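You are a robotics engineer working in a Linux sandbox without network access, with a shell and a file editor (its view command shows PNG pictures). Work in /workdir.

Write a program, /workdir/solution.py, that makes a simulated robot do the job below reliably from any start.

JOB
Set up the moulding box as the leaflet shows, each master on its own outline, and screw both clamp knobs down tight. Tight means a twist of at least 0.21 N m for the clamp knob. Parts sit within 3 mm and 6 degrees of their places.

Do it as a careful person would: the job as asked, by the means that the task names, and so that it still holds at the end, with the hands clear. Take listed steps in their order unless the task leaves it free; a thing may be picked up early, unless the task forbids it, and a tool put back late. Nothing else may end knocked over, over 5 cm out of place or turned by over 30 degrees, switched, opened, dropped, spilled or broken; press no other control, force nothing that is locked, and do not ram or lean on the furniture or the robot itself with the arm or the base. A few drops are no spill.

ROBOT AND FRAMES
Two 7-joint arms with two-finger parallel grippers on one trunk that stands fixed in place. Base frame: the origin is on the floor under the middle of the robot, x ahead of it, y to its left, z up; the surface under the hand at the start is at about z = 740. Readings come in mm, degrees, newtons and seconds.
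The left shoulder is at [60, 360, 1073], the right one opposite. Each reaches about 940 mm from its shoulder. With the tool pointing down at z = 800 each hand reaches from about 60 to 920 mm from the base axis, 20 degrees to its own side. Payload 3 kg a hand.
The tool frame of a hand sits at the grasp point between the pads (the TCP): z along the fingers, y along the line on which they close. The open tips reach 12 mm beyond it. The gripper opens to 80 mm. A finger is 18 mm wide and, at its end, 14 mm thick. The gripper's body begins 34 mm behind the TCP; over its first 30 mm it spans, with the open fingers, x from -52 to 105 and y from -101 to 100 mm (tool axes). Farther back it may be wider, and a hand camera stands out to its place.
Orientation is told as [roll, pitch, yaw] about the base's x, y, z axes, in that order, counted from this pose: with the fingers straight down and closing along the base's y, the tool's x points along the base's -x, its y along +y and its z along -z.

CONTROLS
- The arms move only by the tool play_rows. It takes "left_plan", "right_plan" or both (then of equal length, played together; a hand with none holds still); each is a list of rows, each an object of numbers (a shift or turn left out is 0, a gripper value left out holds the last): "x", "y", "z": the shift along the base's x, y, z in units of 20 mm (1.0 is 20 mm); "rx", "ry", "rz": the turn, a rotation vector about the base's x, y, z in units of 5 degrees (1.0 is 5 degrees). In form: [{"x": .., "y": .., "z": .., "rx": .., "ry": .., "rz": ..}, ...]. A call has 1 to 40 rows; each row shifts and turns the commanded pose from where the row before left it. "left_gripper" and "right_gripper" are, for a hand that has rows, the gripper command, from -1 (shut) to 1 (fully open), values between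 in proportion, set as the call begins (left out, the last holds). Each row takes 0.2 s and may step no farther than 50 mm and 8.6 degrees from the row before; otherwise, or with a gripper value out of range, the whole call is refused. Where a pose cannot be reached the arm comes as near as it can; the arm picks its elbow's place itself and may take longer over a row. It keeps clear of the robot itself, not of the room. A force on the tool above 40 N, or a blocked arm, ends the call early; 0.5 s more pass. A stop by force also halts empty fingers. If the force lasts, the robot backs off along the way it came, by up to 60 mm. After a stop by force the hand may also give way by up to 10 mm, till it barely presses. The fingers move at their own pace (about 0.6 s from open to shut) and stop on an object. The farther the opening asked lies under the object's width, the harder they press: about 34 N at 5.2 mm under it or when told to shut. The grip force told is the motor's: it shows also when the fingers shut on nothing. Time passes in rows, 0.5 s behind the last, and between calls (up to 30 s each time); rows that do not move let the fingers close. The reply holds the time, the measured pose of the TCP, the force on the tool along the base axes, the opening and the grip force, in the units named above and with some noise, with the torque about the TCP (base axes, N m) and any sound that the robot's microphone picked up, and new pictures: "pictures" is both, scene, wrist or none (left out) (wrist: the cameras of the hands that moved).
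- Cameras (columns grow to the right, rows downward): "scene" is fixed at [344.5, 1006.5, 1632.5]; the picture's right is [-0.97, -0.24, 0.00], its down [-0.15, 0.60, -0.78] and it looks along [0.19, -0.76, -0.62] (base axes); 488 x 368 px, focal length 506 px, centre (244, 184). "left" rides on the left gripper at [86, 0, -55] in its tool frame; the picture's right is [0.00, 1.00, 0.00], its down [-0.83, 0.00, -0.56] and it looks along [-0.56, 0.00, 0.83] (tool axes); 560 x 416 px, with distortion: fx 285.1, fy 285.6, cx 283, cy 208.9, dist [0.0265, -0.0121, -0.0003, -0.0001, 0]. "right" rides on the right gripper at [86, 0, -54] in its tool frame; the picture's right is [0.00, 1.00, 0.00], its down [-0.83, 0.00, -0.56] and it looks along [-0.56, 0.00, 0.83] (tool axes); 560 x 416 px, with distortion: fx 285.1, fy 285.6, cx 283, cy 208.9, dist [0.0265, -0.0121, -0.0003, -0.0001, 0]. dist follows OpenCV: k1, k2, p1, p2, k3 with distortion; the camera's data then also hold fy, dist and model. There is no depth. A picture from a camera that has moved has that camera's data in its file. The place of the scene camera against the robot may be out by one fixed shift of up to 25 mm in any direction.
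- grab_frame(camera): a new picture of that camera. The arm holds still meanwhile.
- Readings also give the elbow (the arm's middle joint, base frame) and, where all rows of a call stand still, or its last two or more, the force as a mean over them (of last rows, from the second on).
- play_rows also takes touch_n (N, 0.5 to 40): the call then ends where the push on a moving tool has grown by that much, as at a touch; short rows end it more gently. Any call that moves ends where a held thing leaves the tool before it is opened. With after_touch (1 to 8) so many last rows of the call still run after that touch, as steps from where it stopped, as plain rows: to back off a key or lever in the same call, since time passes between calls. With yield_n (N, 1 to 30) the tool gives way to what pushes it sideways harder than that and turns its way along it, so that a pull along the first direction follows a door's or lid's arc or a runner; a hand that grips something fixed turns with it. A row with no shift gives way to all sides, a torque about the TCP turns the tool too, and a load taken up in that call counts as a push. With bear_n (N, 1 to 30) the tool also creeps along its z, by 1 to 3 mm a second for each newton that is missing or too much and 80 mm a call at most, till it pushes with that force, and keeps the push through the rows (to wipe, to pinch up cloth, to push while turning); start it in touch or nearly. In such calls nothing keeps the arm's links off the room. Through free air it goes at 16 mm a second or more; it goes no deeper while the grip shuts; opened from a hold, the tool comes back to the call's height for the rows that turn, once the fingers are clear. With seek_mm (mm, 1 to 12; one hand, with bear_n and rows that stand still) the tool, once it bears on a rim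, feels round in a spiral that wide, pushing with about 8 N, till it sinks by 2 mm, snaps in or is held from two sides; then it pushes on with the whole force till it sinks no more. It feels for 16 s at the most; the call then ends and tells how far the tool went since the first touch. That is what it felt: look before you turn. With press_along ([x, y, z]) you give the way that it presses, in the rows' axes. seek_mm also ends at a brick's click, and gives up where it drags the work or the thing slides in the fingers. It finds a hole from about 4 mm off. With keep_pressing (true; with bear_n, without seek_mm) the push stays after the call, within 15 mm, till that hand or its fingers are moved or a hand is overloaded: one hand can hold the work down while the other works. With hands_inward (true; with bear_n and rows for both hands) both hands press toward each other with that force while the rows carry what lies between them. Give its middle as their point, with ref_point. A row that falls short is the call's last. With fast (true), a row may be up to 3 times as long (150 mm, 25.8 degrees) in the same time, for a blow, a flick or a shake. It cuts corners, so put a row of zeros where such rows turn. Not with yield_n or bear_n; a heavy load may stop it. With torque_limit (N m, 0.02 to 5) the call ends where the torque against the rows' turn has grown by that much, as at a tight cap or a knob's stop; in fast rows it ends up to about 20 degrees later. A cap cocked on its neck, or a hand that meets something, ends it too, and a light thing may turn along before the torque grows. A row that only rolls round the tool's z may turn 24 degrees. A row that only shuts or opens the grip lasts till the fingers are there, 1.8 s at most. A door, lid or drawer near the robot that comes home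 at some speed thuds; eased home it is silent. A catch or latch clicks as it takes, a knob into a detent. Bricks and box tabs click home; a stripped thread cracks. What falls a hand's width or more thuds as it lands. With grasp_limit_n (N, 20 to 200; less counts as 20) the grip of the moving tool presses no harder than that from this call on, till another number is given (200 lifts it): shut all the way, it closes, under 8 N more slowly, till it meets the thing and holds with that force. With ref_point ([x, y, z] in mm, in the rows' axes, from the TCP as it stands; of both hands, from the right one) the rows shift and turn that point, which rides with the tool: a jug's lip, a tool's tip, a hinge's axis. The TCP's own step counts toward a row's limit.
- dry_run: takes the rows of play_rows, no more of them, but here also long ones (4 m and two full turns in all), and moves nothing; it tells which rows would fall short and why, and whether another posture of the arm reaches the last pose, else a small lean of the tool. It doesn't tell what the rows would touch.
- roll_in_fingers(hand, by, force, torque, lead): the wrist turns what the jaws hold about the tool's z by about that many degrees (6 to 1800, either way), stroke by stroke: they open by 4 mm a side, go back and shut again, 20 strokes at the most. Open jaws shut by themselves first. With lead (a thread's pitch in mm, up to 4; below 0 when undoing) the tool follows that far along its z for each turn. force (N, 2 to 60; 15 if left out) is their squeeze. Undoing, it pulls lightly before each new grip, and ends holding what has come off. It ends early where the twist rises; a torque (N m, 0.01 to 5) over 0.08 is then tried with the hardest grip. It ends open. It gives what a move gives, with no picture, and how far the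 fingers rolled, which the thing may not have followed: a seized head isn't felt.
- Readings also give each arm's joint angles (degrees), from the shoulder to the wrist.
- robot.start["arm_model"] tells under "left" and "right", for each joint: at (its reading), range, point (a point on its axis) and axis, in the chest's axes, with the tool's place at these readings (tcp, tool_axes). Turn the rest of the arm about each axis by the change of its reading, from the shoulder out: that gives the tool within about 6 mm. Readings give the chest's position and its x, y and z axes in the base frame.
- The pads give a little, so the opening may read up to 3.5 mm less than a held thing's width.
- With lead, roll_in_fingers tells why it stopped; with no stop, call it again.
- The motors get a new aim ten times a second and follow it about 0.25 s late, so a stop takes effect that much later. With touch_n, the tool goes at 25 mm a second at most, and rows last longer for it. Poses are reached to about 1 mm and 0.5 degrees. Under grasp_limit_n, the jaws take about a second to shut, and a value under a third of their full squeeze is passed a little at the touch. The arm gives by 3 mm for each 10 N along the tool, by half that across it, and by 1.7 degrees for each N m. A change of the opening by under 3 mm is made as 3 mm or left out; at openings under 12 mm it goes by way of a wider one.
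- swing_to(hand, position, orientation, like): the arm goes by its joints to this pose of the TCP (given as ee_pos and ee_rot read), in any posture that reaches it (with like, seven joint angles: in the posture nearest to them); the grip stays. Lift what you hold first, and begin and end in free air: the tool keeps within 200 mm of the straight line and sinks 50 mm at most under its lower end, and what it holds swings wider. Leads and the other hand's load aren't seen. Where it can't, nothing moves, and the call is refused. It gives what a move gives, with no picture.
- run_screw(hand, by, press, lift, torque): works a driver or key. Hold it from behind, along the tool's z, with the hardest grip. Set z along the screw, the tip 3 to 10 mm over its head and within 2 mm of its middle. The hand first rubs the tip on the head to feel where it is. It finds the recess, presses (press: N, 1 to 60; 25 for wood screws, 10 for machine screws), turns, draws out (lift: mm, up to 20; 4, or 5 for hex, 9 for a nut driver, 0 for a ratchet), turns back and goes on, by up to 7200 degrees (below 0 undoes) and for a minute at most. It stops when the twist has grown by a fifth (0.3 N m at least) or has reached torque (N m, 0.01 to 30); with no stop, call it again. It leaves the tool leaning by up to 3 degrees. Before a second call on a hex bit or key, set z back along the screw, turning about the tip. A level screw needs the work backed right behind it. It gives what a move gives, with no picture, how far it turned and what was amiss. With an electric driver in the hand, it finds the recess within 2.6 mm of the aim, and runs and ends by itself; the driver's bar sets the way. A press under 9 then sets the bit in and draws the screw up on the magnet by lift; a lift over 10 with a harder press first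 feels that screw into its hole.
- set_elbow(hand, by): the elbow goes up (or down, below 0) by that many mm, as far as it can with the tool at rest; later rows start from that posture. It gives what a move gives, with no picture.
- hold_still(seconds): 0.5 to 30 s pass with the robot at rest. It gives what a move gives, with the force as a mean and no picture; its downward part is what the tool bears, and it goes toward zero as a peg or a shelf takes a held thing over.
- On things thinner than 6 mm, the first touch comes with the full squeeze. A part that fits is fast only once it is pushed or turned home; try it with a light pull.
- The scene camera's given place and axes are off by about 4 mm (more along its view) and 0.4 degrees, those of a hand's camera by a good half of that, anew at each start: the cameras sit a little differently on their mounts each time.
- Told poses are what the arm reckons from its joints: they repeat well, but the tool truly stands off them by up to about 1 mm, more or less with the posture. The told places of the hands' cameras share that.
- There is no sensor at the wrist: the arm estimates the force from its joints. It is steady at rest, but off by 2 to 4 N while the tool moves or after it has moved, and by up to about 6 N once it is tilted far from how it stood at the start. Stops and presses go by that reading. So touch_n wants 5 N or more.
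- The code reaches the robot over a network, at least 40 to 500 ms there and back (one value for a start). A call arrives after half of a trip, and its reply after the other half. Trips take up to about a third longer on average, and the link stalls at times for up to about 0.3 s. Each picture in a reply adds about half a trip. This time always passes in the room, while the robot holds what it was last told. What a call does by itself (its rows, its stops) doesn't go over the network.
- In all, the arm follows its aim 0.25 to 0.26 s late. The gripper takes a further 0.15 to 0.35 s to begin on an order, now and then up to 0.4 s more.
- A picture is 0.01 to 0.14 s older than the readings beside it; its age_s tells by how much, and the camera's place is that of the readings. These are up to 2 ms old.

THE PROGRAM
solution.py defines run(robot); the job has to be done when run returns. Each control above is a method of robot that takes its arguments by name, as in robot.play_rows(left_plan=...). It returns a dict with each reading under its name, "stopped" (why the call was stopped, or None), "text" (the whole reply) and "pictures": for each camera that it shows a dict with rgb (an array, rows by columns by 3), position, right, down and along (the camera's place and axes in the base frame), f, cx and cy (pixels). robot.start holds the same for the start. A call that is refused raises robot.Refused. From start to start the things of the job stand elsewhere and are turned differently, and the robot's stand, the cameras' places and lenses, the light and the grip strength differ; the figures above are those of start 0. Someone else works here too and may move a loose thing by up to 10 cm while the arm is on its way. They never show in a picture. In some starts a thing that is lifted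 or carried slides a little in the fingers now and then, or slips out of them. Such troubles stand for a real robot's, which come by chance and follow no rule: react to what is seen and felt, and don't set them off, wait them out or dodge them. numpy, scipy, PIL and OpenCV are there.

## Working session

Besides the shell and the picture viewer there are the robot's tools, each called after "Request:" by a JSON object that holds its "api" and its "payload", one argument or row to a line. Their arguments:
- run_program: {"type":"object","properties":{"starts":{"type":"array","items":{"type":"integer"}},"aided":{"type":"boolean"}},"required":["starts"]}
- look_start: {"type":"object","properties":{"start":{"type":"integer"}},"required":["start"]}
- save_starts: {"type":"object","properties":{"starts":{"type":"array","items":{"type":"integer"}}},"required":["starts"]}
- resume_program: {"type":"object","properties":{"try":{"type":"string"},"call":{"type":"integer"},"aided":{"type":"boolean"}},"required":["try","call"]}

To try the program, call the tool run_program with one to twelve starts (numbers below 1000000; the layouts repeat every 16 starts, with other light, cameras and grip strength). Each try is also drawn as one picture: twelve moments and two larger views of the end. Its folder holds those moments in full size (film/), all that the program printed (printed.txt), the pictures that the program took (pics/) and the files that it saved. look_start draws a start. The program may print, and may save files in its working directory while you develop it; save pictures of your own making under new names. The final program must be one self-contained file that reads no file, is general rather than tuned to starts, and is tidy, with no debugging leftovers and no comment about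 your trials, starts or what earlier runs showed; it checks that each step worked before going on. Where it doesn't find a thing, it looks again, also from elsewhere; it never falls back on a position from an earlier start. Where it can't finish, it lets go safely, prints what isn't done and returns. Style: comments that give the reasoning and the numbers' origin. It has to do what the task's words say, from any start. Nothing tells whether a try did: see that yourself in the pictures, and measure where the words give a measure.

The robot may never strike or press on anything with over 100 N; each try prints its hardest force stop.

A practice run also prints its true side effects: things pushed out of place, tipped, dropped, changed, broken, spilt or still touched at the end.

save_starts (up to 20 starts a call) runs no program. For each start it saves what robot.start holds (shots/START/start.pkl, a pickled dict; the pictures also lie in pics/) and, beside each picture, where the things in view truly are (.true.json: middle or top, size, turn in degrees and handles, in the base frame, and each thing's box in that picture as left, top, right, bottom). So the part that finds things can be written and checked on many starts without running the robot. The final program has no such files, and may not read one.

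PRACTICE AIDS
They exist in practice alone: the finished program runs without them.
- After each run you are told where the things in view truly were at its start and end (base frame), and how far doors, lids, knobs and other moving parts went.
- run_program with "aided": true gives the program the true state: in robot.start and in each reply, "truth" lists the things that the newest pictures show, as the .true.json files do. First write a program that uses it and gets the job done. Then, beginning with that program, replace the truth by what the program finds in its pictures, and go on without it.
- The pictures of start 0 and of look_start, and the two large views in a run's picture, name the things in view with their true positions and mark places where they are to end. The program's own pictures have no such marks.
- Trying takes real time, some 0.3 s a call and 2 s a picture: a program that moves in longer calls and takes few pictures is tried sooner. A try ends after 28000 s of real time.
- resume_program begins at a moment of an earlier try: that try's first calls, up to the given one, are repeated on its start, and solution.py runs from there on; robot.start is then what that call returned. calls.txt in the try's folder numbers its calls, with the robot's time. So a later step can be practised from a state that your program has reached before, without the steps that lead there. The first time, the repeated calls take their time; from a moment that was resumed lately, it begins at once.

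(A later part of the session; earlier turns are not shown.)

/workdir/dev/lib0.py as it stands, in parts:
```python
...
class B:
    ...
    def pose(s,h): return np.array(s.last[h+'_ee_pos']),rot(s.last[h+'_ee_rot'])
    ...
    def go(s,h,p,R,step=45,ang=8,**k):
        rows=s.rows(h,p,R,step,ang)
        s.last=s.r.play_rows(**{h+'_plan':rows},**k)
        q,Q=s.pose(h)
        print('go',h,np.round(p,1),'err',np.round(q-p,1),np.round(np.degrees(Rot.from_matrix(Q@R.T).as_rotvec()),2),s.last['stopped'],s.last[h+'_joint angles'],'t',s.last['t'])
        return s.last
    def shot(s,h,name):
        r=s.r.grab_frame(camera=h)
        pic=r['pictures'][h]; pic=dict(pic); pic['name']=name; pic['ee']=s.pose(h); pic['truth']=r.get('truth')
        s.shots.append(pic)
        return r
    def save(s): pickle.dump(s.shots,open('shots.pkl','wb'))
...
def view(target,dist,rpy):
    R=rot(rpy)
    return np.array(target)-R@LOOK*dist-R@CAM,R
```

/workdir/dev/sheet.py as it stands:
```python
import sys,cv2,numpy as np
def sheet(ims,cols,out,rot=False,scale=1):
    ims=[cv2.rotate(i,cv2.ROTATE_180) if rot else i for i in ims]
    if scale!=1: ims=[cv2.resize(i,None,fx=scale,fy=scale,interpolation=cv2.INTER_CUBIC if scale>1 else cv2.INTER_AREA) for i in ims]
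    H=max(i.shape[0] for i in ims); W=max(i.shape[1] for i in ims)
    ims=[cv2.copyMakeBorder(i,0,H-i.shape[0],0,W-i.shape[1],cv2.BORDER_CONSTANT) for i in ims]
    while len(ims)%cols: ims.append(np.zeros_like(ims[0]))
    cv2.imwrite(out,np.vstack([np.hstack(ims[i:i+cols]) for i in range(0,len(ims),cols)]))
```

View /workdir/dev/a.png

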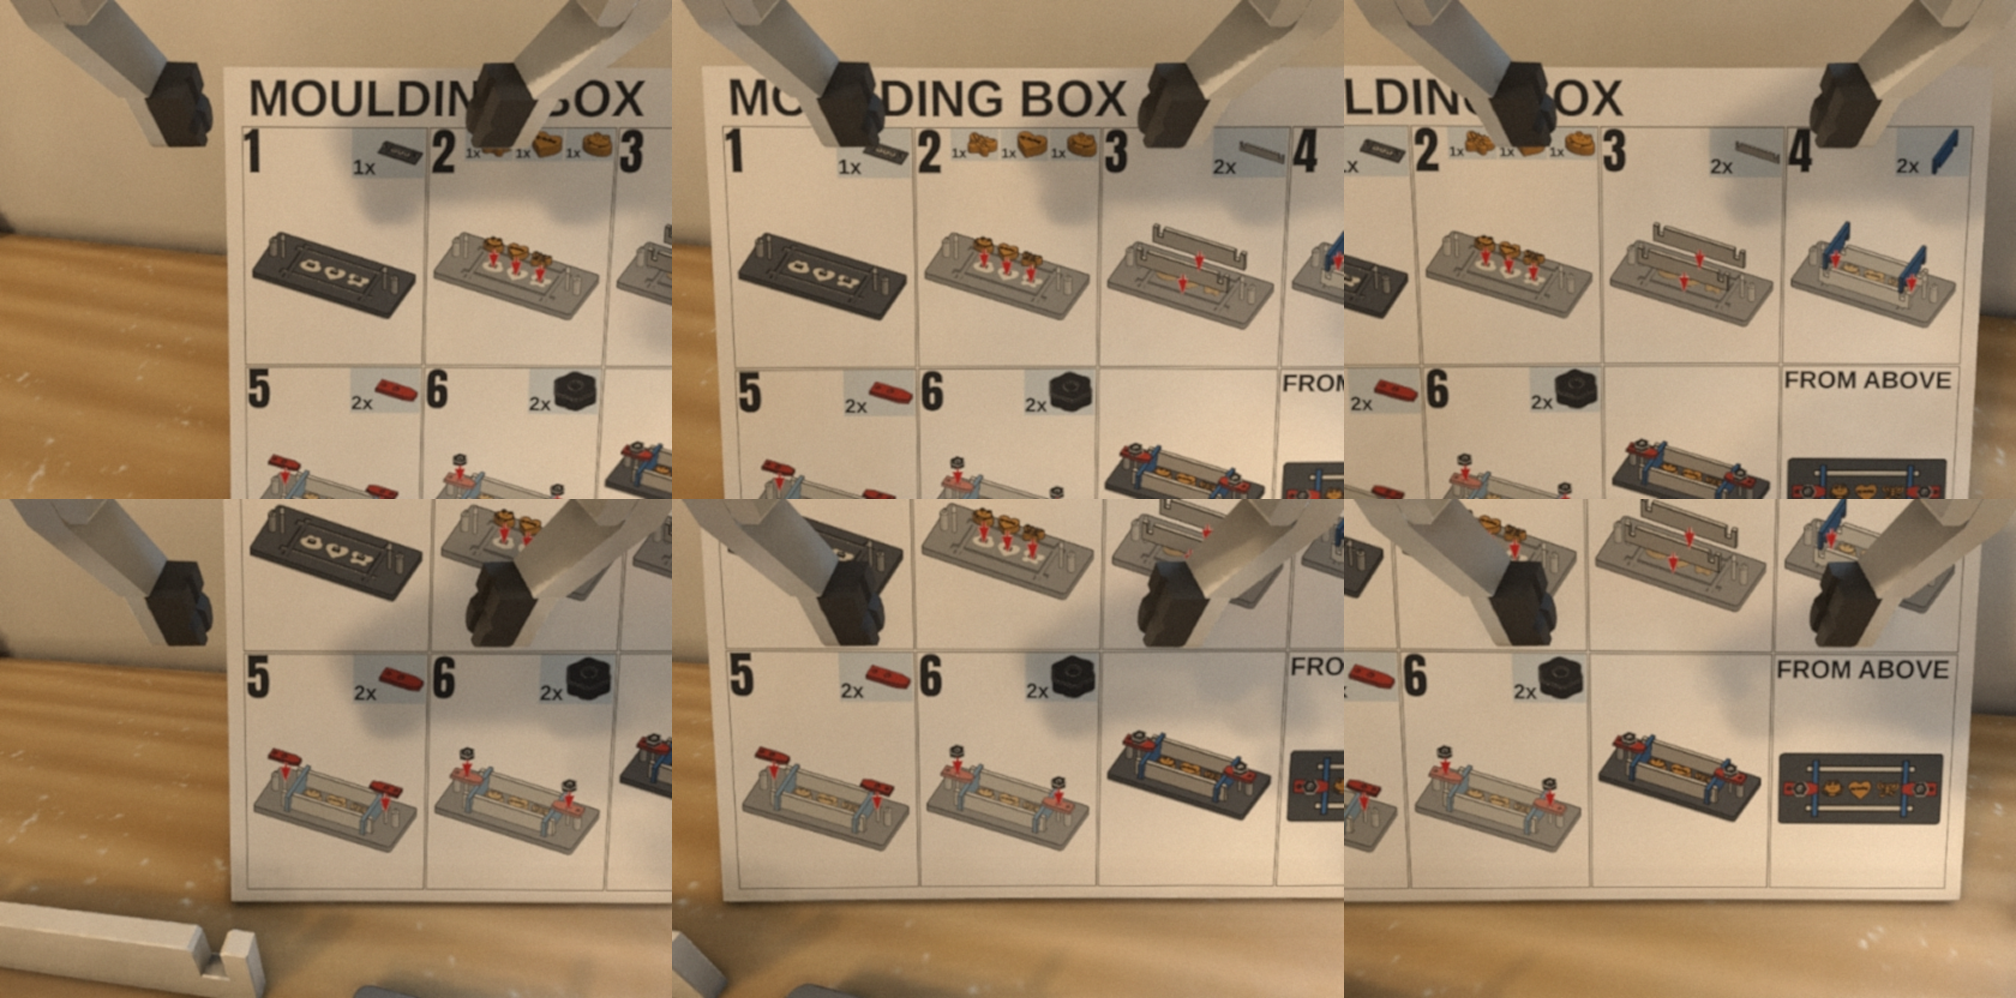

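View /workdir/dev/b.png

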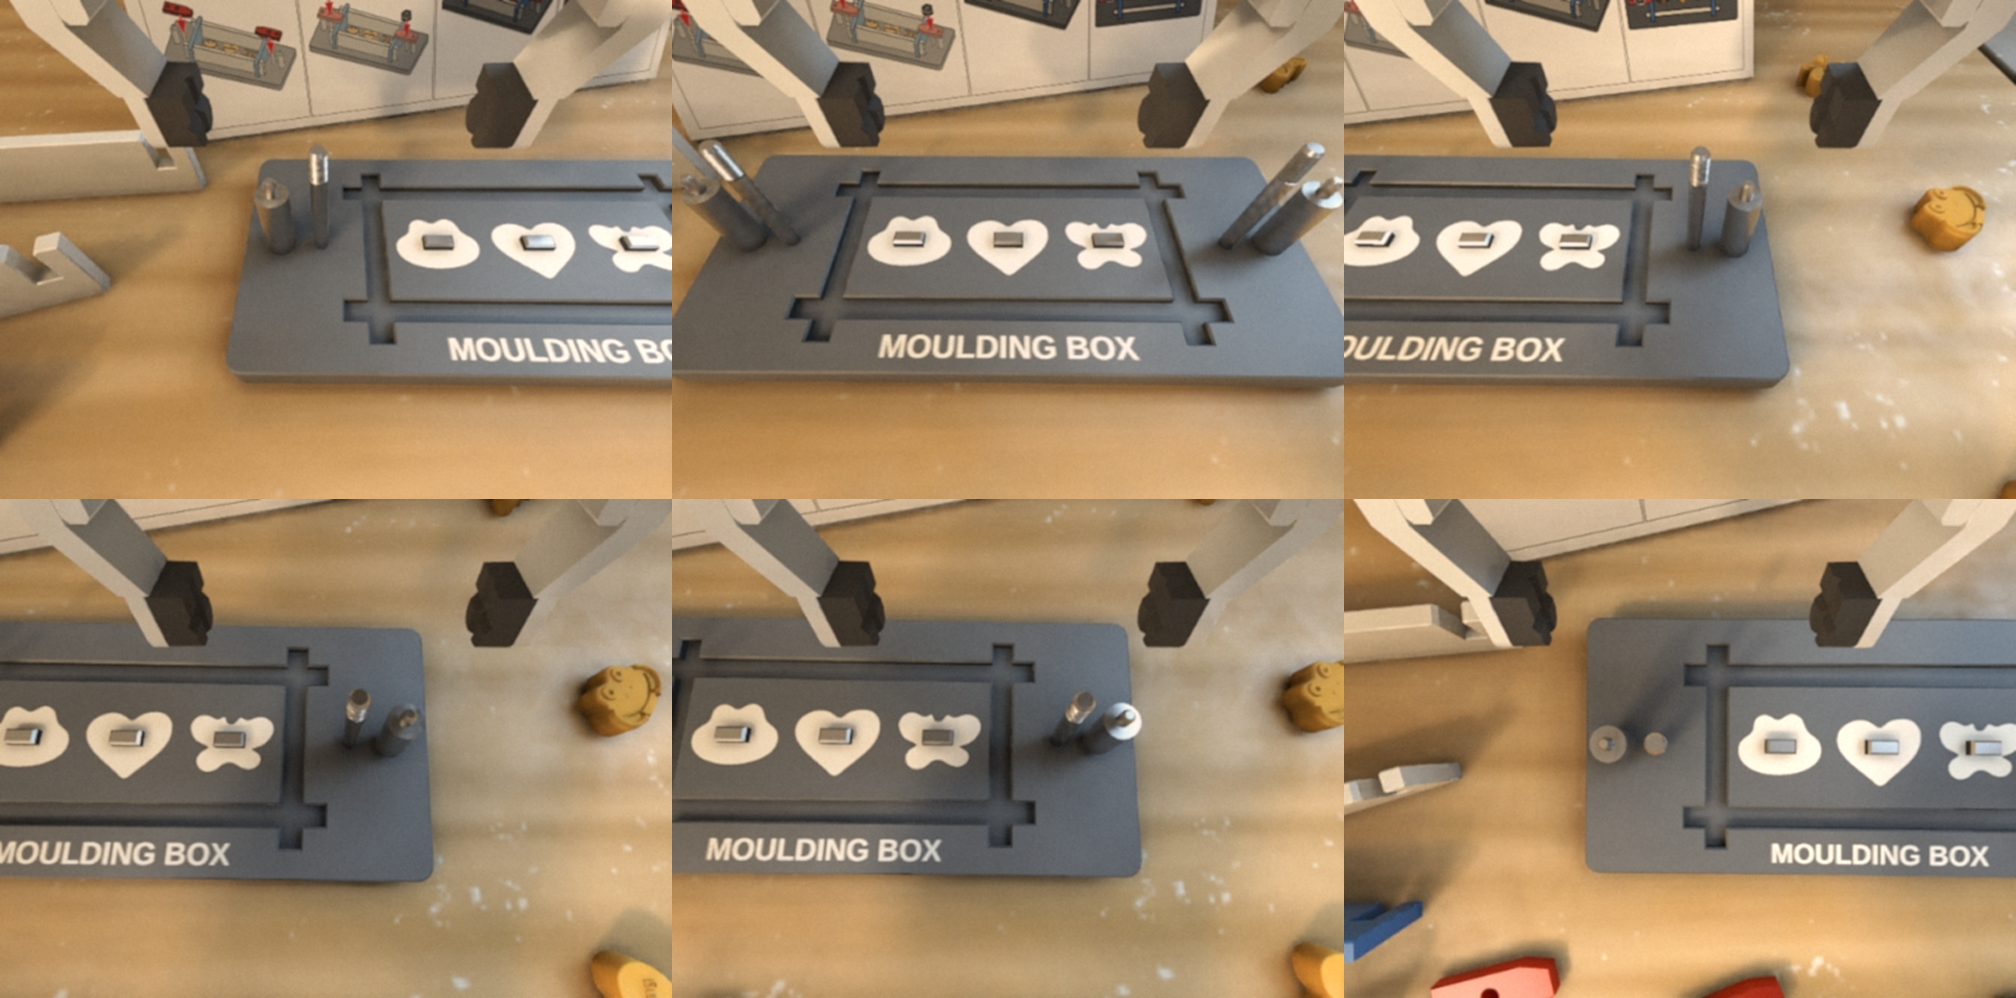

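```bash
cd /workdir; cat > dev/kin.py <<'E'
import numpy as np,pickle
from scipy.spatial.transform import Rotation as Rot
R0=np.diag([-1.,1,-1])
def rot(rpy): return Rot.from_euler('xyz',rpy,degrees=True).as_matrix()@R0
class Kin:
    def __init__(s,m,chest):
        s.q0=np.radians(m['at']); s.lim=np.radians(m['range']); s.pt=np.array(m['point'])+chest; s.ax=np.array(m['axis']); s.ax/=np.linalg.norm(s.ax,axis=1)[:,None]
        s.tcp=np.array(m['tcp'])+chest; s.R=np.array(m['tool_axes']).T
    def fk(s,q):
        R=np.eye(3); t=np.zeros(3); P=[];A=[]
        for i in range(7):
            p=R@s.pt[i]+t; a=R@s.ax[i]; P.append(p);A.append(a)
            Q=Rot.from_rotvec(a*(q[i]-s.q0[i])).as_matrix(); R=Q@R; t=Q@(t-p)+p
        return R@s.tcp+t,R@s.R,np.array(P),np.array(A)
    def ik(s,p,R,q,it=60):
        q=q.copy()
        for _ in range(it):
            x,X,P,A=s.fk(q); e=np.r_[p-x,300*Rot.from_matrix(R@X.T).as_rotvec()]
            if np.linalg.norm(e)<.2: break
            J=np.vstack([np.cross(A,x-P).T,300*A.T]); dq=J.T@np.linalg.solve(J@J.T+100*np.eye(6),e)
            dq*=min(1,.3/abs(dq).max()); q=np.clip(q+dq,s.lim[:,0],s.lim[:,1])
        return q,np.linalg.norm(e)
if __name__=='__main__':
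    d=pickle.load(open('shots/0/start.pkl','rb'))
    for h in('left','right'):
        k=Kin(d['arm_model'][h],np.array(d['chest position']))
        x,X,P,A=k.fk(np.zeros(7)); print(h,x.round(1),X.round(2),P.round(1),A.round(2),sep='\n')
    k=Kin(d['arm_model']['right'],np.array(d['chest position']))
    for z in(750,800,850,900,950,1000):
      for pitch in (20,10,0,-10,-20,-30):
        q=k.q0
        for r in range(500,1100,5):
            q2,e=k.ik(np.array([60+r,-360,z]),rot([0,pitch,0]),q)
            if e>.5 or q2[3]<np.radians(30): break
            q=q2
        print(z,pitch,r-5,np.degrees(q).round())
E
python3 dev/kin.py
```

```text
left
[ -28.2  360.2 1980. ]
[[ 1.  0. -0.]
 [-0.  1. -0.]
 [ 0.  0.  1.]]
[[  59.9  360.2 1073. ]
 [  59.9  360.2 1073. ]
 [  59.9  360.2 1389. ]
 [ 142.4  360.2 1389. ]
 [  59.8  360.2 1773. ]
 [  59.8  360.2 1773. ]
 [ -28.1  360.2 1880. ]]
[[ 0.  0. -1.]
 [ 0.  1.  0.]
 [ 0.  0. -1.]
 [ 0.  1. -0.]
 [ 0.  0. -1.]
 [ 0.  1. -0.]
 [ 0.  0. -1.]]
right
[ -28.1 -359.8 1980. ]
[[ 1.  0.  0.]
 [-0.  1.  0.]
 [-0. -0.  1.]]
[[  59.9 -359.8 1073. ]
 [  59.9 -359.8 1073. ]
 [  59.9 -359.8 1389. ]
 [ 142.4 -359.8 1389. ]
 [  59.9 -359.8 1773. ]
 [  59.9 -359.8 1773. ]
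 [ -28.1 -359.8 1880. ]]
[[ 0.  0.  1.]
 [ 0.  1.  0.]
 [ 0. -0.  1.]
 [ 0.  1.  0.]
 [ 0. -0.  1.]
 [ 0.  1.  0.]
 [ 0.  0.  1.]]
750 20 720 [-1. 76.  1. 40. -1. 84.  0.]
750 10 760 [-1. 78.  1. 37. -1. 75.  0.]
750 0 795 [-1. 79.  2. 37. -2. 64.  0.]
750 -10 825 [-1. 79.  2. 39. -2. 51.  1.]
750 -20 850 [-1. 81.  3. 40. -4. 39.  1.]
750 -30 495 [  0. -21.   4. 144.   2.  58.   3.]
800 20 725 [-1. 72.  1. 40. -1. 88.  0.]
800 10 765 [-1. 74.  1. 38. -1. 79.  0.]
800 0 800 [-1. 74.  1. 40. -2. 67.  0.]
800 -10 835 [-1. 77.  2. 35. -2. 57.  0.]
800 -20 860 [-1. 77.  3. 40. -4. 43.  1.]
800 -30 885 [-1. 83.  3. 32. -4. 34.  1.]
850 20 730 [-0. 71.  1. 34. -1. 95.  0.]
850 10 765 [-1. 68.  1. 41. -1. 81.  0.]
850 0 805 [-1. 72.  1. 36. -1. 73.  0.]
850 -10 840 [-1. 74.  1. 33. -2. 62.  0.]
850 -20 870 [-1. 77.  2. 32. -2. 51.  1.]
850 -30 890 [-0. 76.  1. 39. -1. 35.  0.]
900 20 725 [-1. 64.  1. 40. -1. 96.  0.]
900 10 765 [-1. 65.  1. 38. -1. 86.  0.]
900 0 805 [-0. 68.  1. 34. -1. 77.  0.]
900 -10 840 [-0. 70.  1. 35. -1. 65.  0.]
900 -20 870 [-1. 70.  1. 37. -1. 52.  0.]
900 -30 895 [ 0. 72. -0. 38.  0. 40. -0.]
950 20 720 [ -1.  60.   1.  39.  -1. 100.   0.]
950 10 760 [-1. 61.  1. 38. -1. 90.  0.]
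950 0 800 [-1. 63.  1. 37. -1. 80.  0.]
950 -10 835 [-1. 63.  1. 39. -1. 68.  0.]
950 -20 870 [-0. 68.  1. 35. -1. 58.  0.]
950 -30 895 [-0. 68.  1. 39. -1. 43.  0.]
1000 20 710 [ -1.  56.   1.  40.  -1. 104.   0.]
1000 10 750 [-1. 56.  1. 40. -1. 93.  0.]
1000 0 790 [-1. 57.  1. 40. -1. 83.  0.]
1000 -10 830 [-1. 61.  1. 37. -1. 73.  0.]
1000 -20 865 [-0. 63.  1. 35. -1. 61.  0.]
1000 -30 895 [-0. 66.  1. 34. -1. 50.  0.]
```

```bash
cd /workdir; cat dev/lib0.py > solution.py; cat >> solution.py <<'E'
def run(robot):
    b=B(robot)
    T={}
    for t in robot.start['truth']: T.setdefault(t['name'],[]).append(t)
    def orbit(h,c,name,yaws,dist=150,pitch=0,zmin=0):
        for y in yaws:
            p,R=view(c,dist,[0,pitch,y]); b.go(h,p,R); b.shot(h,name)
    def up(h,z=950):
        p,R=b.pose(h); b.go(h,[p[0],p[1],z],R)
    b.go('right',[500,-450,1050],rot([0,0,0]))
    c=np.array([593,49,755.]); u=np.array([np.cos(np.radians(-91)),np.sin(np.radians(-91)),0])
    b.go('left',[550,100,950],rot([0,0,0]))
    orbit('left',c,'board',[0,-60,-120,-60,0,60,120,60],260)
    orbit('left',c,'board',[0],230,34)
    for a in (-50,0,50): orbit('left',c+a*u,'boardnear',[0],150,25)
    up('left',900)
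    orbit('left',c-130*u+[0,0,50],'studL',[0,-45,-90,-45,0,45,90,45],150,0)
    orbit('left',c-130*u+[0,0,50],'studL',[0],150,-25)
    orbit('left',c-130*u+[0,0,50],'studL',[0],150,34)
    up('left',900)
    for nm,c in (('strap',[452,203,745]),('butterfly',[482,23,750]),('heart',[416,1,750])):
        b.go('left',[c[0],c[1],900],rot([0,0,0]))
        orbit('left',c,nm,[0,-60,-120,-60,0,60,120,60],170,0)
        orbit('left',c,nm,[0],130,30)
        up('left',900)
    for nm,c in (('end',[447,340,765]),('long',[720,278,765])):
        b.go('left',[c[0],c[1],900],rot([0,0,0]))
        orbit('left',c,nm,[0,40,-40],190,0)
        orbit('left',c,nm,[0],170,-25)
        orbit('left',c,nm,[0],170,25)
        up('left',900)
    b.go('left',[500,450,1050],rot([0,0,0]))
    for nm,c in (('knob',[546,-307,750]),('frog',[724,-161,750])):
        b.go('right',[c[0],c[1],900],rot([0,0,0]))
        orbit('right',c,nm,[0,-60,-120,-60,0,60,120,60],170,0)
        orbit('right',c,nm,[0],130,30)
        up('right',900)
    b.save()
E
```

```text
(no output)
```

Request:
{"api": "run_program", "payload": {
  "starts": [13]
}}

```text
start 13: the program crashed; ended at 0 s after 0 calls; force stops 0; side effects: none; picture: runs/004_start13/film.png
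truly, at the start (base frame, mm): moulding board middle [593.0, 49.0, 782.0], turned -91.0 degrees; frog master middle [724.0, -161.0, 749.0], turned 85.0 degrees; heart master middle [416.0, 1.0, 749.0], turned 131.0 degrees; butterfly master middle [482.0, 23.0, 749.0], turned -74.0 degrees; long wall middle [720.0, 278.0, 762.0], turned -81.0 degrees; end wall middle [447.0, 340.0, 762.0], turned -91.0 degrees; clamp strap middle [452.0, 203.0, 745.0], turned -91.0 degrees; long wall middle [579.0, 364.0, 762.0], turned -78.0 degrees; end wall middle [500.0, 313.0, 762.0], turned -93.0 degrees; clamp strap middle [614.0, -203.0, 745.0], turned 65.0 degrees; clamp knob middle [441.0, -128.0, 748.0], turned 157.0 degrees; clamp knob middle [546.0, -307.0, 748.0], turned -100.0 degrees; leaflet middle [891.0, -27.0, 873.0], turned -97.0 degrees
truly, at the end (base frame, mm): moulding board middle [593.0, 49.0, 782.0], turned -91.0 degrees; frog master middle [724.0, -161.0, 749.0], turned 85.0 degrees; heart master middle [416.0, 1.0, 749.0], turned 131.0 degrees; butterfly master middle [482.0, 23.0, 749.0], turned -74.0 degrees; long wall middle [720.0, 278.0, 762.0], turned -81.0 degrees; end wall middle [447.0, 340.0, 762.0], turned -91.0 degrees; clamp strap middle [452.0, 203.0, 745.0], turned -91.0 degrees; long wall middle [579.0, 364.0, 762.0], turned -78.0 degrees; end wall middle [500.0, 313.0, 762.0], turned -93.0 degrees; clamp strap middle [614.0, -203.0, 745.0], turned 65.0 degrees; clamp knob middle [441.0, -128.0, 748.0], turned 157.0 degrees; clamp knob middle [546.0, -307.0, 748.0], turned -100.0 degrees; leaflet middle [891.0, -27.0, 873.0], turned -97.0 degrees
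Traceback (most recent call last):
  File "solution.py", line 32, in run
    for t in robot.start['truth']: T.setdefault(t['name'],[]).append(t)
             ~~~~~~~~~~~^^^^^^^^^
KeyError: 'truth'
```

Request:
{"api": "run_program", "payload": {
  "starts": [13],
  "aided": true
}}

```text
start 13: the program ran to its end; ended at 218 s after 173 calls; force stops 0; side effects: none; picture: runs/005_start13/film.png
truly, at the start (base frame, mm): moulding board middle [593.0, 49.0, 782.0], turned -91.0 degrees; frog master middle [724.0, -161.0, 749.0], turned 85.0 degrees; heart master middle [416.0, 1.0, 749.0], turned 131.0 degrees; butterfly master middle [482.0, 23.0, 749.0], turned -74.0 degrees; long wall middle [720.0, 278.0, 762.0], turned -81.0 degrees; end wall middle [447.0, 340.0, 762.0], turned -91.0 degrees; clamp strap middle [452.0, 203.0, 745.0], turned -91.0 degrees; long wall middle [579.0, 364.0, 762.0], turned -78.0 degrees; end wall middle [500.0, 313.0, 762.0], turned -93.0 degrees; clamp strap middle [614.0, -203.0, 745.0], turned 65.0 degrees; clamp knob middle [441.0, -128.0, 748.0], turned 157.0 degrees; clamp knob middle [546.0, -307.0, 748.0], turned -100.0 degrees; leaflet middle [891.0, -27.0, 873.0], turned -97.0 degrees
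truly, at the end (base frame, mm): moulding board middle [593.0, 49.0, 782.0], turned -91.0 degrees; frog master middle [724.0, -161.0, 749.0], turned 85.0 degrees; heart master middle [416.0, 1.0, 749.0], turned 131.0 degrees; butterfly master middle [482.0, 23.0, 749.0], turned -74.0 degrees; long wall middle [720.0, 278.0, 762.0], turned -81.0 degrees; end wall middle [447.0, 340.0, 762.0], turned -91.0 degrees; clamp strap middle [401.0, 253.0, 745.0], turned -87.0 degrees; long wall middle [579.0, 364.0, 762.0], turned -78.0 degrees; end wall middle [500.0, 313.0, 762.0], turned -93.0 degrees; clamp strap middle [614.0, -203.0, 745.0], turned 65.0 degrees; clamp knob middle [441.0, -128.0, 748.0], turned 157.0 degrees; clamp knob middle [546.0, -307.0, 748.0], turned -100.0 degrees; leaflet middle [891.0, -27.0, 873.0], turned -97.0 degrees
0.7] [-0.04 -0.14  0.1 ] None [21.3, 15.3, -13.0, 140.2, 8.0, 24.9, 61.4] t 172.9
go right [ 550.5 -299.1  835.9] err [-0.1 -0.1 -1. ] [ 0.   0.  -0.2] None [31.7, 17.7, -22.7, 138.1, 15.4, 26.4, 116.4] t 175.6
go right [ 541.5 -299.1  835.9] err [ 0.6 -0.3  0.4] [-0.04 -0.14  0.1 ] None [20.9, 15.4, -12.7, 140.2, 7.8, 24.8, 61.5] t 178.1
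go right [ 536.9 -307.   835.9] err [-0.   0.2  0.7] [-0.2 -0.   0.1] None [9.9, 14.3, -3.2, 141.2, 1.4, 24.4, 5.4] t 180.6
go right [ 541.5 -314.9  835.9] err [ 0.3 -0.5 -1.3] [-0.24 -0.21  0.1 ] None [-1.5, 15.1, 6.3, 140.6, -4.5, 24.3, -51.4] t 183.1
go right [ 550.5 -314.9  835.9] err [0.3 1.3 0.3] [-0.29  0.3   0.2 ] None [-9.9, 16.4, 14.2, 138.4, -9.7, 26.3, -107.7] t 185.6
go right [ 541.5 -314.9  835.9] err [-0.4 -0.8  1.2] [ 0.09 -0.05 -0.7 ] None [-0.2, 14.6, 5.1, 140.7, -2.8, 24.7, -52.1] t 188.2
go right [ 583.9 -307.   789.1] err [ 0.2  0.2 -0.5] [-0.09  0.2   0.45] None [8.5, 38.1, -3.7, 105.4, 4.9, 66.9, 1.4] t 190.9
go right [ 584.1 -306.8  900. ] err [-0.3 -0.1  0.5] [ 0.  -0.2  0.2] None [8.6, 26.2, -4.0, 106.0, 3.8, 77.9, 2.2] t 192.4
go right [ 724 -161  900] err [0.  0.5 0.3] [ 0.2  0.3 -0.1] None [18.1, 36.2, -1.7, 91.9, 1.7, 52.2, 15.7] t 194.1
go right [ 714.9 -161.   835.9] err [0.4 0.2 0.2] [-0.  -0.4 -0.1] None [18.4, 40.6, -1.7, 95.1, 1.5, 43.9, 16.1] t 195.1
go right [ 719.5 -153.1  835.9] err [-0.4 -0.4 -0.7] [ 0.36 -0.02  0.1 ] None [27.9, 42.5, -12.3, 92.9, 12.1, 45.7, 70.1] t 197.8
go right [ 728.5 -153.1  835.9] err [ 0.1  0.8 -0. ] [ 0.15  0.26 -0.  ] None [45.3, 50.2, -35.0, 88.4, 34.0, 52.6, 118.8] t 200.5
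go right [ 719.5 -153.1  835.9] err [ 0.1 -0.7  0.3] [ 0.11 -0.4   0.3 ] None [37.9, 44.7, -24.3, 92.6, 23.1, 47.3, 63.8] t 203.0
go right [ 714.9 -161.   835.9] err [-0.   0.3  0.4] [-0.1 -0.1 -0.2] None [29.6, 41.7, -14.6, 94.7, 13.5, 45.3, 9.2] t 205.5
go right [ 719.5 -168.9  835.9] err [0.9 0.2 0.5] [-0.29 -0.3  -0.1 ] None [18.7, 41.1, -2.9, 94.2, 2.1, 44.6, -44.9] t 208.0
go right [ 728.5 -168.9  835.9] err [-0.7 -0.6 -0.6] [-0.05  0.09  0.1 ] None [9.5, 42.6, 7.5, 91.8, -7.1, 46.2, -100.2] t 210.6
go right [ 719.5 -168.9  835.9] err [ 0.7 -0.   0.5] [ 0.   0.  -0.2] None [18.7, 41.1, -3.0, 94.0, 2.7, 45.0, -45.3] t 213.1
go right [ 761.9 -161.   789.1] err [-12.3  -2.3  10.9] [ 4.05 -6.53 13.71] None [16.0, 82.1, -4.9, 21.7, 8.0, 99.4, -0.6] t 215.8
go right [ 749.6 -163.3  900. ] err [-0.4  0.1  0.3] [-0.09 -0.02  0.04] None [15.0, 68.0, -0.2, 32.6, 3.6, 102.3, 0.3] t 217.6
```

```bash
cd /workdir; python3 -c "
import sys; sys.path.insert(0,'dev')
from sheet import *
import pickle
S=pickle.load(open('runs/005_start13/shots.pkl','rb'))
print([(i,s['name']) for i,s in enumerate(S)])
im=lambda i,c=None:S[i]['rgb'][:,:,::-1].copy()
def crop(i,w=90): return im(i)[209-w:209+w,283-w:283+w]
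idx=lambda n:[i for i,s in enumerate(S) if s['name']==n]
L=[]
for n in('butterfly','heart','frog','knob'):
    I=idx(n); L+=[crop(I[k],70) for k in(0,1,2,5,6,8)]
sheet(L,6,'dev/a.png',True,2.3)
I=idx('studL'); sheet([crop(I[k],130) for k in(0,1,2,5,8,9)],3,'dev/b.png',True,2.3)
"
```

```text
[(0, 'board'), (1, 'board'), (2, 'board'), (3, 'board'), (4, 'board'), (5, 'board'), (6, 'board'), (7, 'board'), (8, 'board'), (9, 'boardnear'), (10, 'boardnear'), (11, 'boardnear'), (12, 'studL'), (13, 'studL'), (14, 'studL'), (15, 'studL'), (16, 'studL'), (17, 'studL'), (18, 'studL'), (19, 'studL'), (20, 'studL'), (21, 'studL'), (22, 'strap'), (23, 'strap'), (24, 'strap'), (25, 'strap'), (26, 'strap'), (27, 'strap'), (28, 'strap'), (29, 'strap'), (30, 'strap'), (31, 'butterfly'), (32, 'butterfly'), (33, 'butterfly'), (34, 'butterfly'), (35, 'butterfly'), (36, 'butterfly'), (37, 'butterfly'), (38, 'butterfly'), (39, 'butterfly'), (40, 'heart'), (41, 'heart'), (42, 'heart'), (43, 'heart'), (44, 'heart'), (45, 'heart'), (46, 'heart'), (47, 'heart'), (48, 'heart'), (49, 'end'), (50, 'end'), (51, 'end'), (52, 'end'), (53, 'end'), (54, 'long'), (55, 'long'), (56, 'long'), (57, 'long'), (58, 'long'), (59, 'knob'), (60, 'knob'), (61, 'knob'), (62, 'knob'), (63, 'knob'), (64, 'knob'), (65, 'knob'), (66, 'knob'), (67, 'knob'), (68, 'frog'), (69, 'frog'), (70, 'frog'), (71, 'frog'), (72, 'frog'), (73, 'frog'), (74, 'frog'), (75, 'frog'), (76, 'frog')]
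```

View /workdir/dev/a.png

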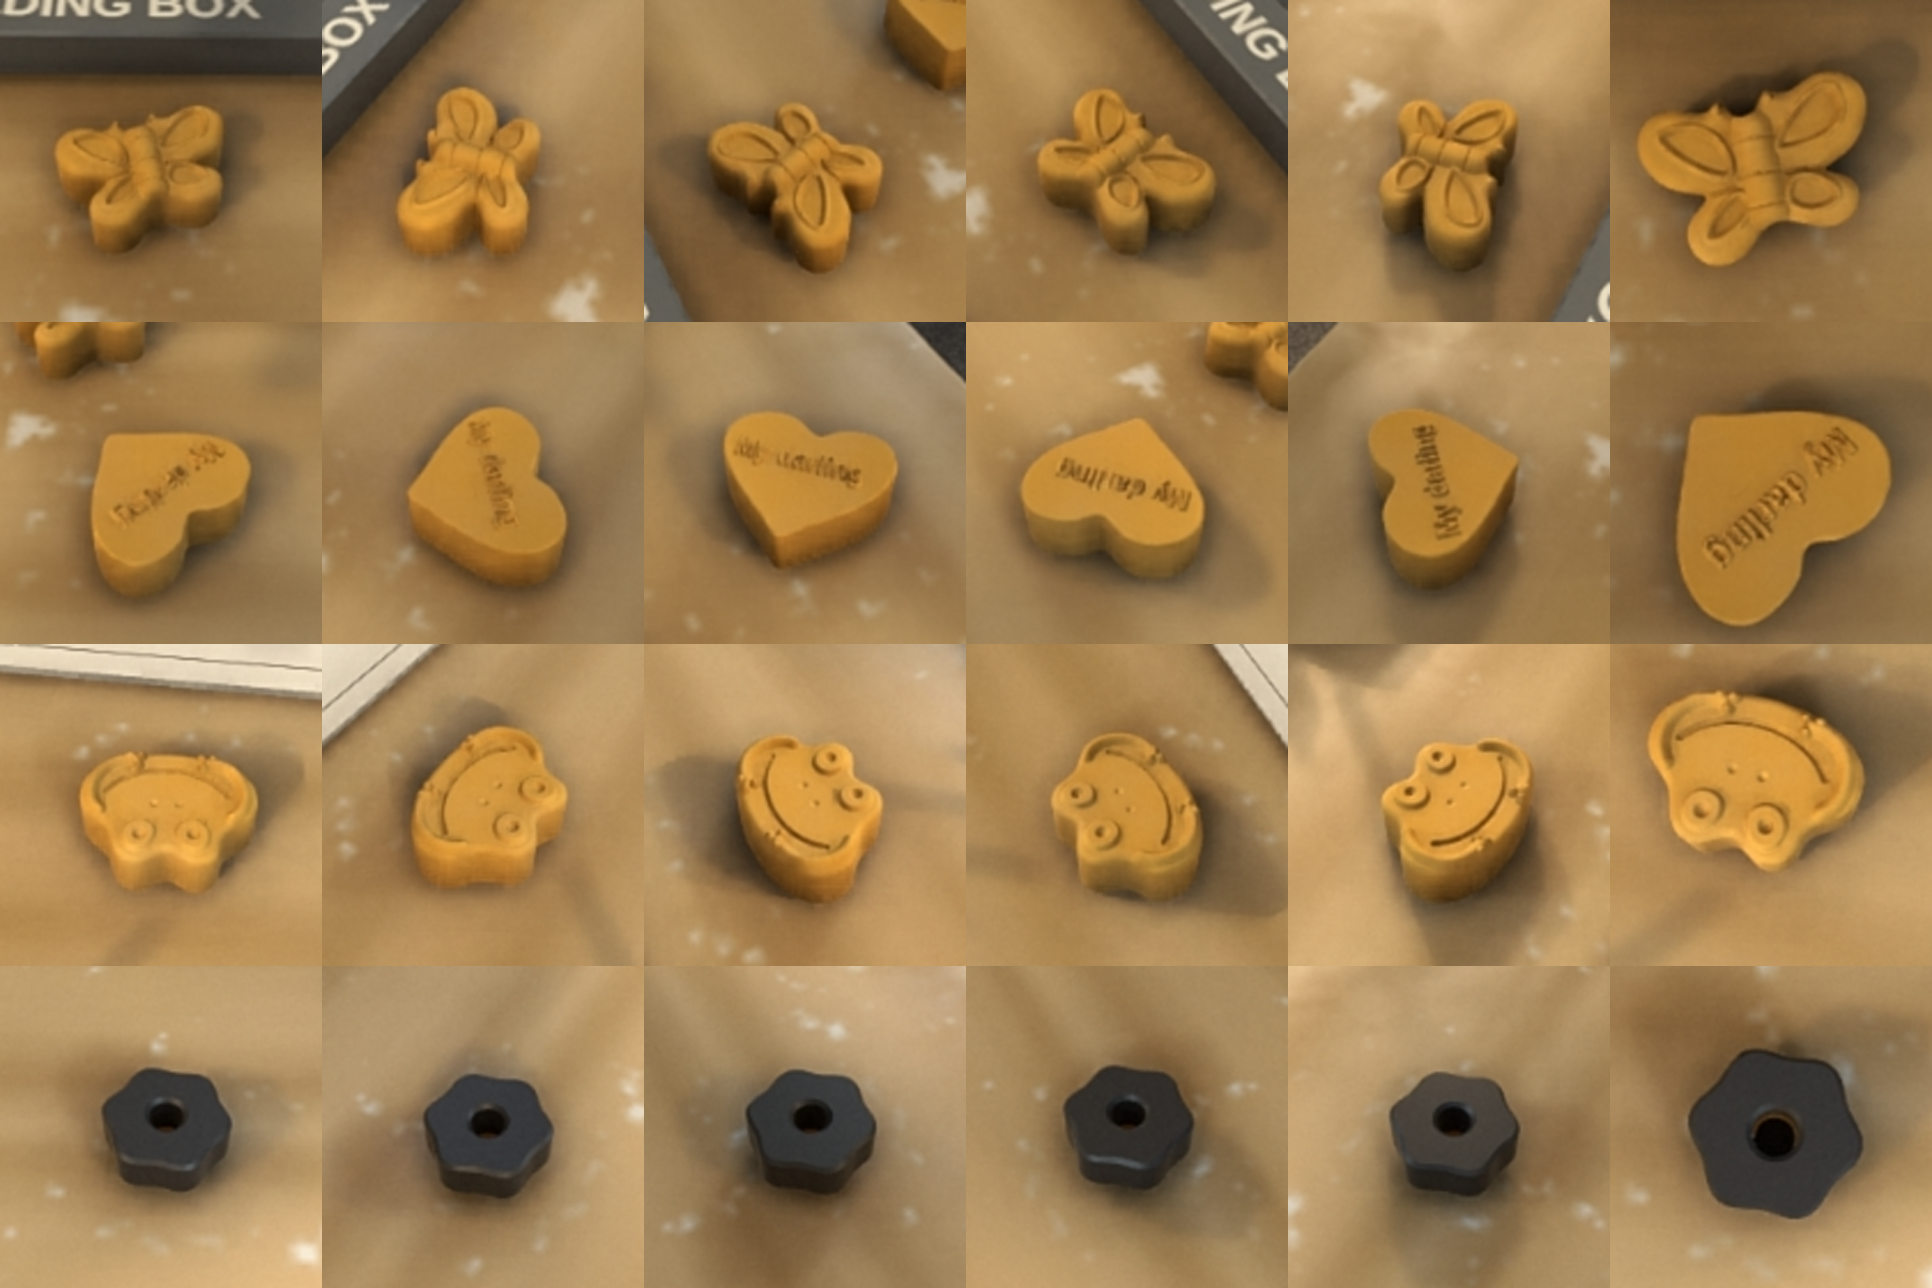

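View /workdir/dev/b.png

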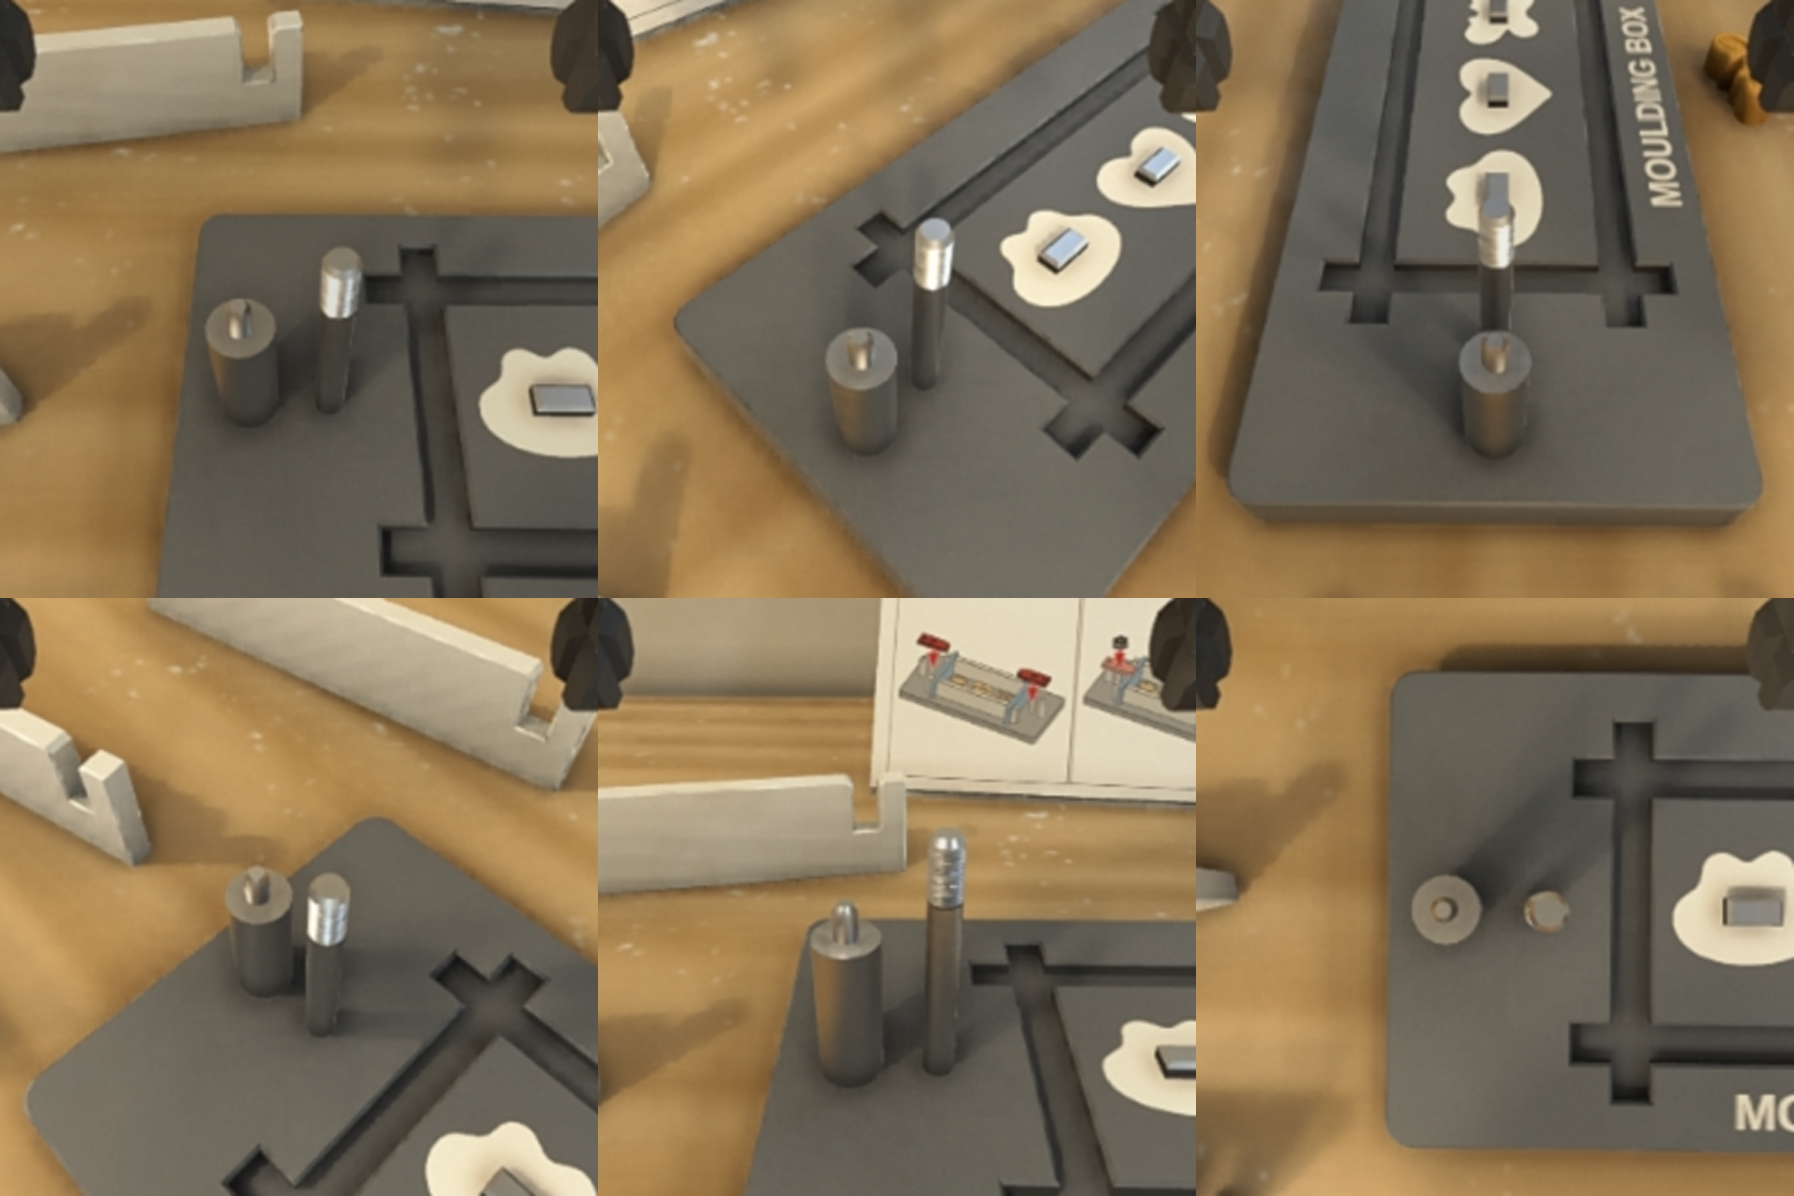

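```bash
cd /workdir; cat > dev/cam.py <<'E'
import numpy as np,cv2,pickle
from scipy.spatial.transform import Rotation as Rot
from scipy.ndimage import map_coordinates
class Cam:
    def __init__(s,p,corr=np.zeros(6)):
        s.p=p; s.rgb=p['rgb']; s.f=np.array([p['f'],p.get('fy',p['f'])]); s.c=np.array([p['cx'],p['cy']]); s.k=np.array(p.get('dist',np.zeros(5)))
        u,_,v=np.linalg.svd(np.array([p['right'],p['down'],p['along']]).T); s.R0=u@v; s.t0=np.array(p['position'],float); s.set(corr)
    def set(s,corr):
        s.R=s.R0@Rot.from_rotvec(np.radians(corr[3:6])).as_matrix(); s.t=s.t0+s.R0@corr[:3]
    def proj(s,P):
        q=(P-s.t)@s.R; x=q[...,0]/q[...,2]; y=q[...,1]/q[...,2]; r=np.minimum(x*x+y*y,2.5); k=s.k
        g=1+k[0]*r+k[1]*r*r
        return np.stack([x*g+2*k[2]*x*y+k[3]*(r+2*x*x),y*g+k[2]*(r+2*y*y)+2*k[3]*x*y],-1)*s.f+s.c
    def ortho(s,o,yaw,z,w,h,res,off=0.):
        xs=(np.arange(int(w*res))+.5)/res-w/2; ys=h/2-(np.arange(int(h*res))+.5)/res
        X,Y=np.meshgrid(xs,ys); c,sn=np.cos(np.radians(yaw)),np.sin(np.radians(yaw))
        P=np.stack([o[0]+c*X-sn*Y,o[1]+sn*X+c*Y,0*X+z],-1); uv=(s.proj(P)+off).astype(np.float32)
        return cv2.remap(s.rgb,uv[...,0],uv[...,1],cv2.INTER_CUBIC)
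def grid(im,w,h,res,step=10,col=(0,255,0)):
    im=im.copy()
    for x in np.arange(-(w//2//step)*step,w/2,step):
        u=int((x+w/2)*res); cv2.line(im,(u,0),(u,8),col,1); cv2.putText(im,'%g'%x,(u-10,20),0,.35,col)
        for y in np.arange(-(h//2//step)*step,h/2,step): cv2.circle(im,(u,int((h/2-y)*res)),1,col,-1)
    for y in np.arange(-(h//2//step)*step,h/2,step):
        v=int((h/2-y)*res); cv2.putText(im,'%g'%y,(2,v+4),0,.35,col)
    return im
E
cat > dev/t1.py <<'E'
import sys; sys.path.insert(0,'dev')
from cam import *
from scipy.optimize import least_squares
S=pickle.load(open('runs/005_start13/shots.pkl','rb'))
C=[Cam(s) for s in S[:12]]
# photometric bundle on the board's top: hand-eye + height
def O(c,z,res,blur):
    g=c.ortho((593,49),-91,z,230,136,res).astype(np.float32).mean(2)
    ok=cv2.erode((g>0).astype(np.uint8),np.ones((9,9)))>0
    g=np.log(g+20); return cv2.GaussianBlur(g,(0,0),blur*res)-cv2.GaussianBlur(g,(0,0),6*res),ok
def f(x,blur):
    for c in C: c.set(x[:6])
    o=[O(c,x[6],1.5,blur) for c in C[:9]]
    G=np.array([a for a,b in o]); M=np.array([b for a,b in o]); m=np.median(G,0)
    return np.r_[((G-m)*M)[:,::2,::2].ravel(),x[:6]*[.02,.02,.02,.2,.2,.2]]
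x=np.r_[np.zeros(6),756]
for blur in(2.5,1.2,.7):
    for it in range(6):
        r=f(x,blur); st=np.array([.3,.3,.3,.06,.06,.06,.3]); J=np.array([(f(x+st*e,blur)-f(x-st*e,blur))/2 for e in np.eye(7)]).T
        w=1/(1+(r/.1)**2); x=x-st*np.linalg.solve(J.T@(J*w[:,None]),J.T@(r*w))*1.3
    print(x.round(2),(r**2).sum())
f(x,1); np.save('dev/corr13.npy',x)
ims=np.array([c.ortho((593,49),-91,x[6],340,160,5.5) for c in C[:9]])
cv2.imwrite('dev/a.png',grid(np.median(ims,0).astype(np.uint8),340,160,5.5)[:,:,::-1])
E
python3 dev/t1.py
```

```text
[-9.8000e-01  1.2000e-01  3.5000e-01 -4.2000e-01  7.0000e-02  8.0000e-02
  7.5839e+02] 123.49217337312473
[-9.4000e-01  1.1000e-01  1.2200e+00 -4.0000e-01  6.0000e-02  9.0000e-02
  7.5807e+02] 392.4218884722693
[-8.9000e-01  1.5000e-01  1.5600e+00 -3.9000e-01  5.0000e-02  8.0000e-02
  7.5807e+02] 597.3638758584377
```

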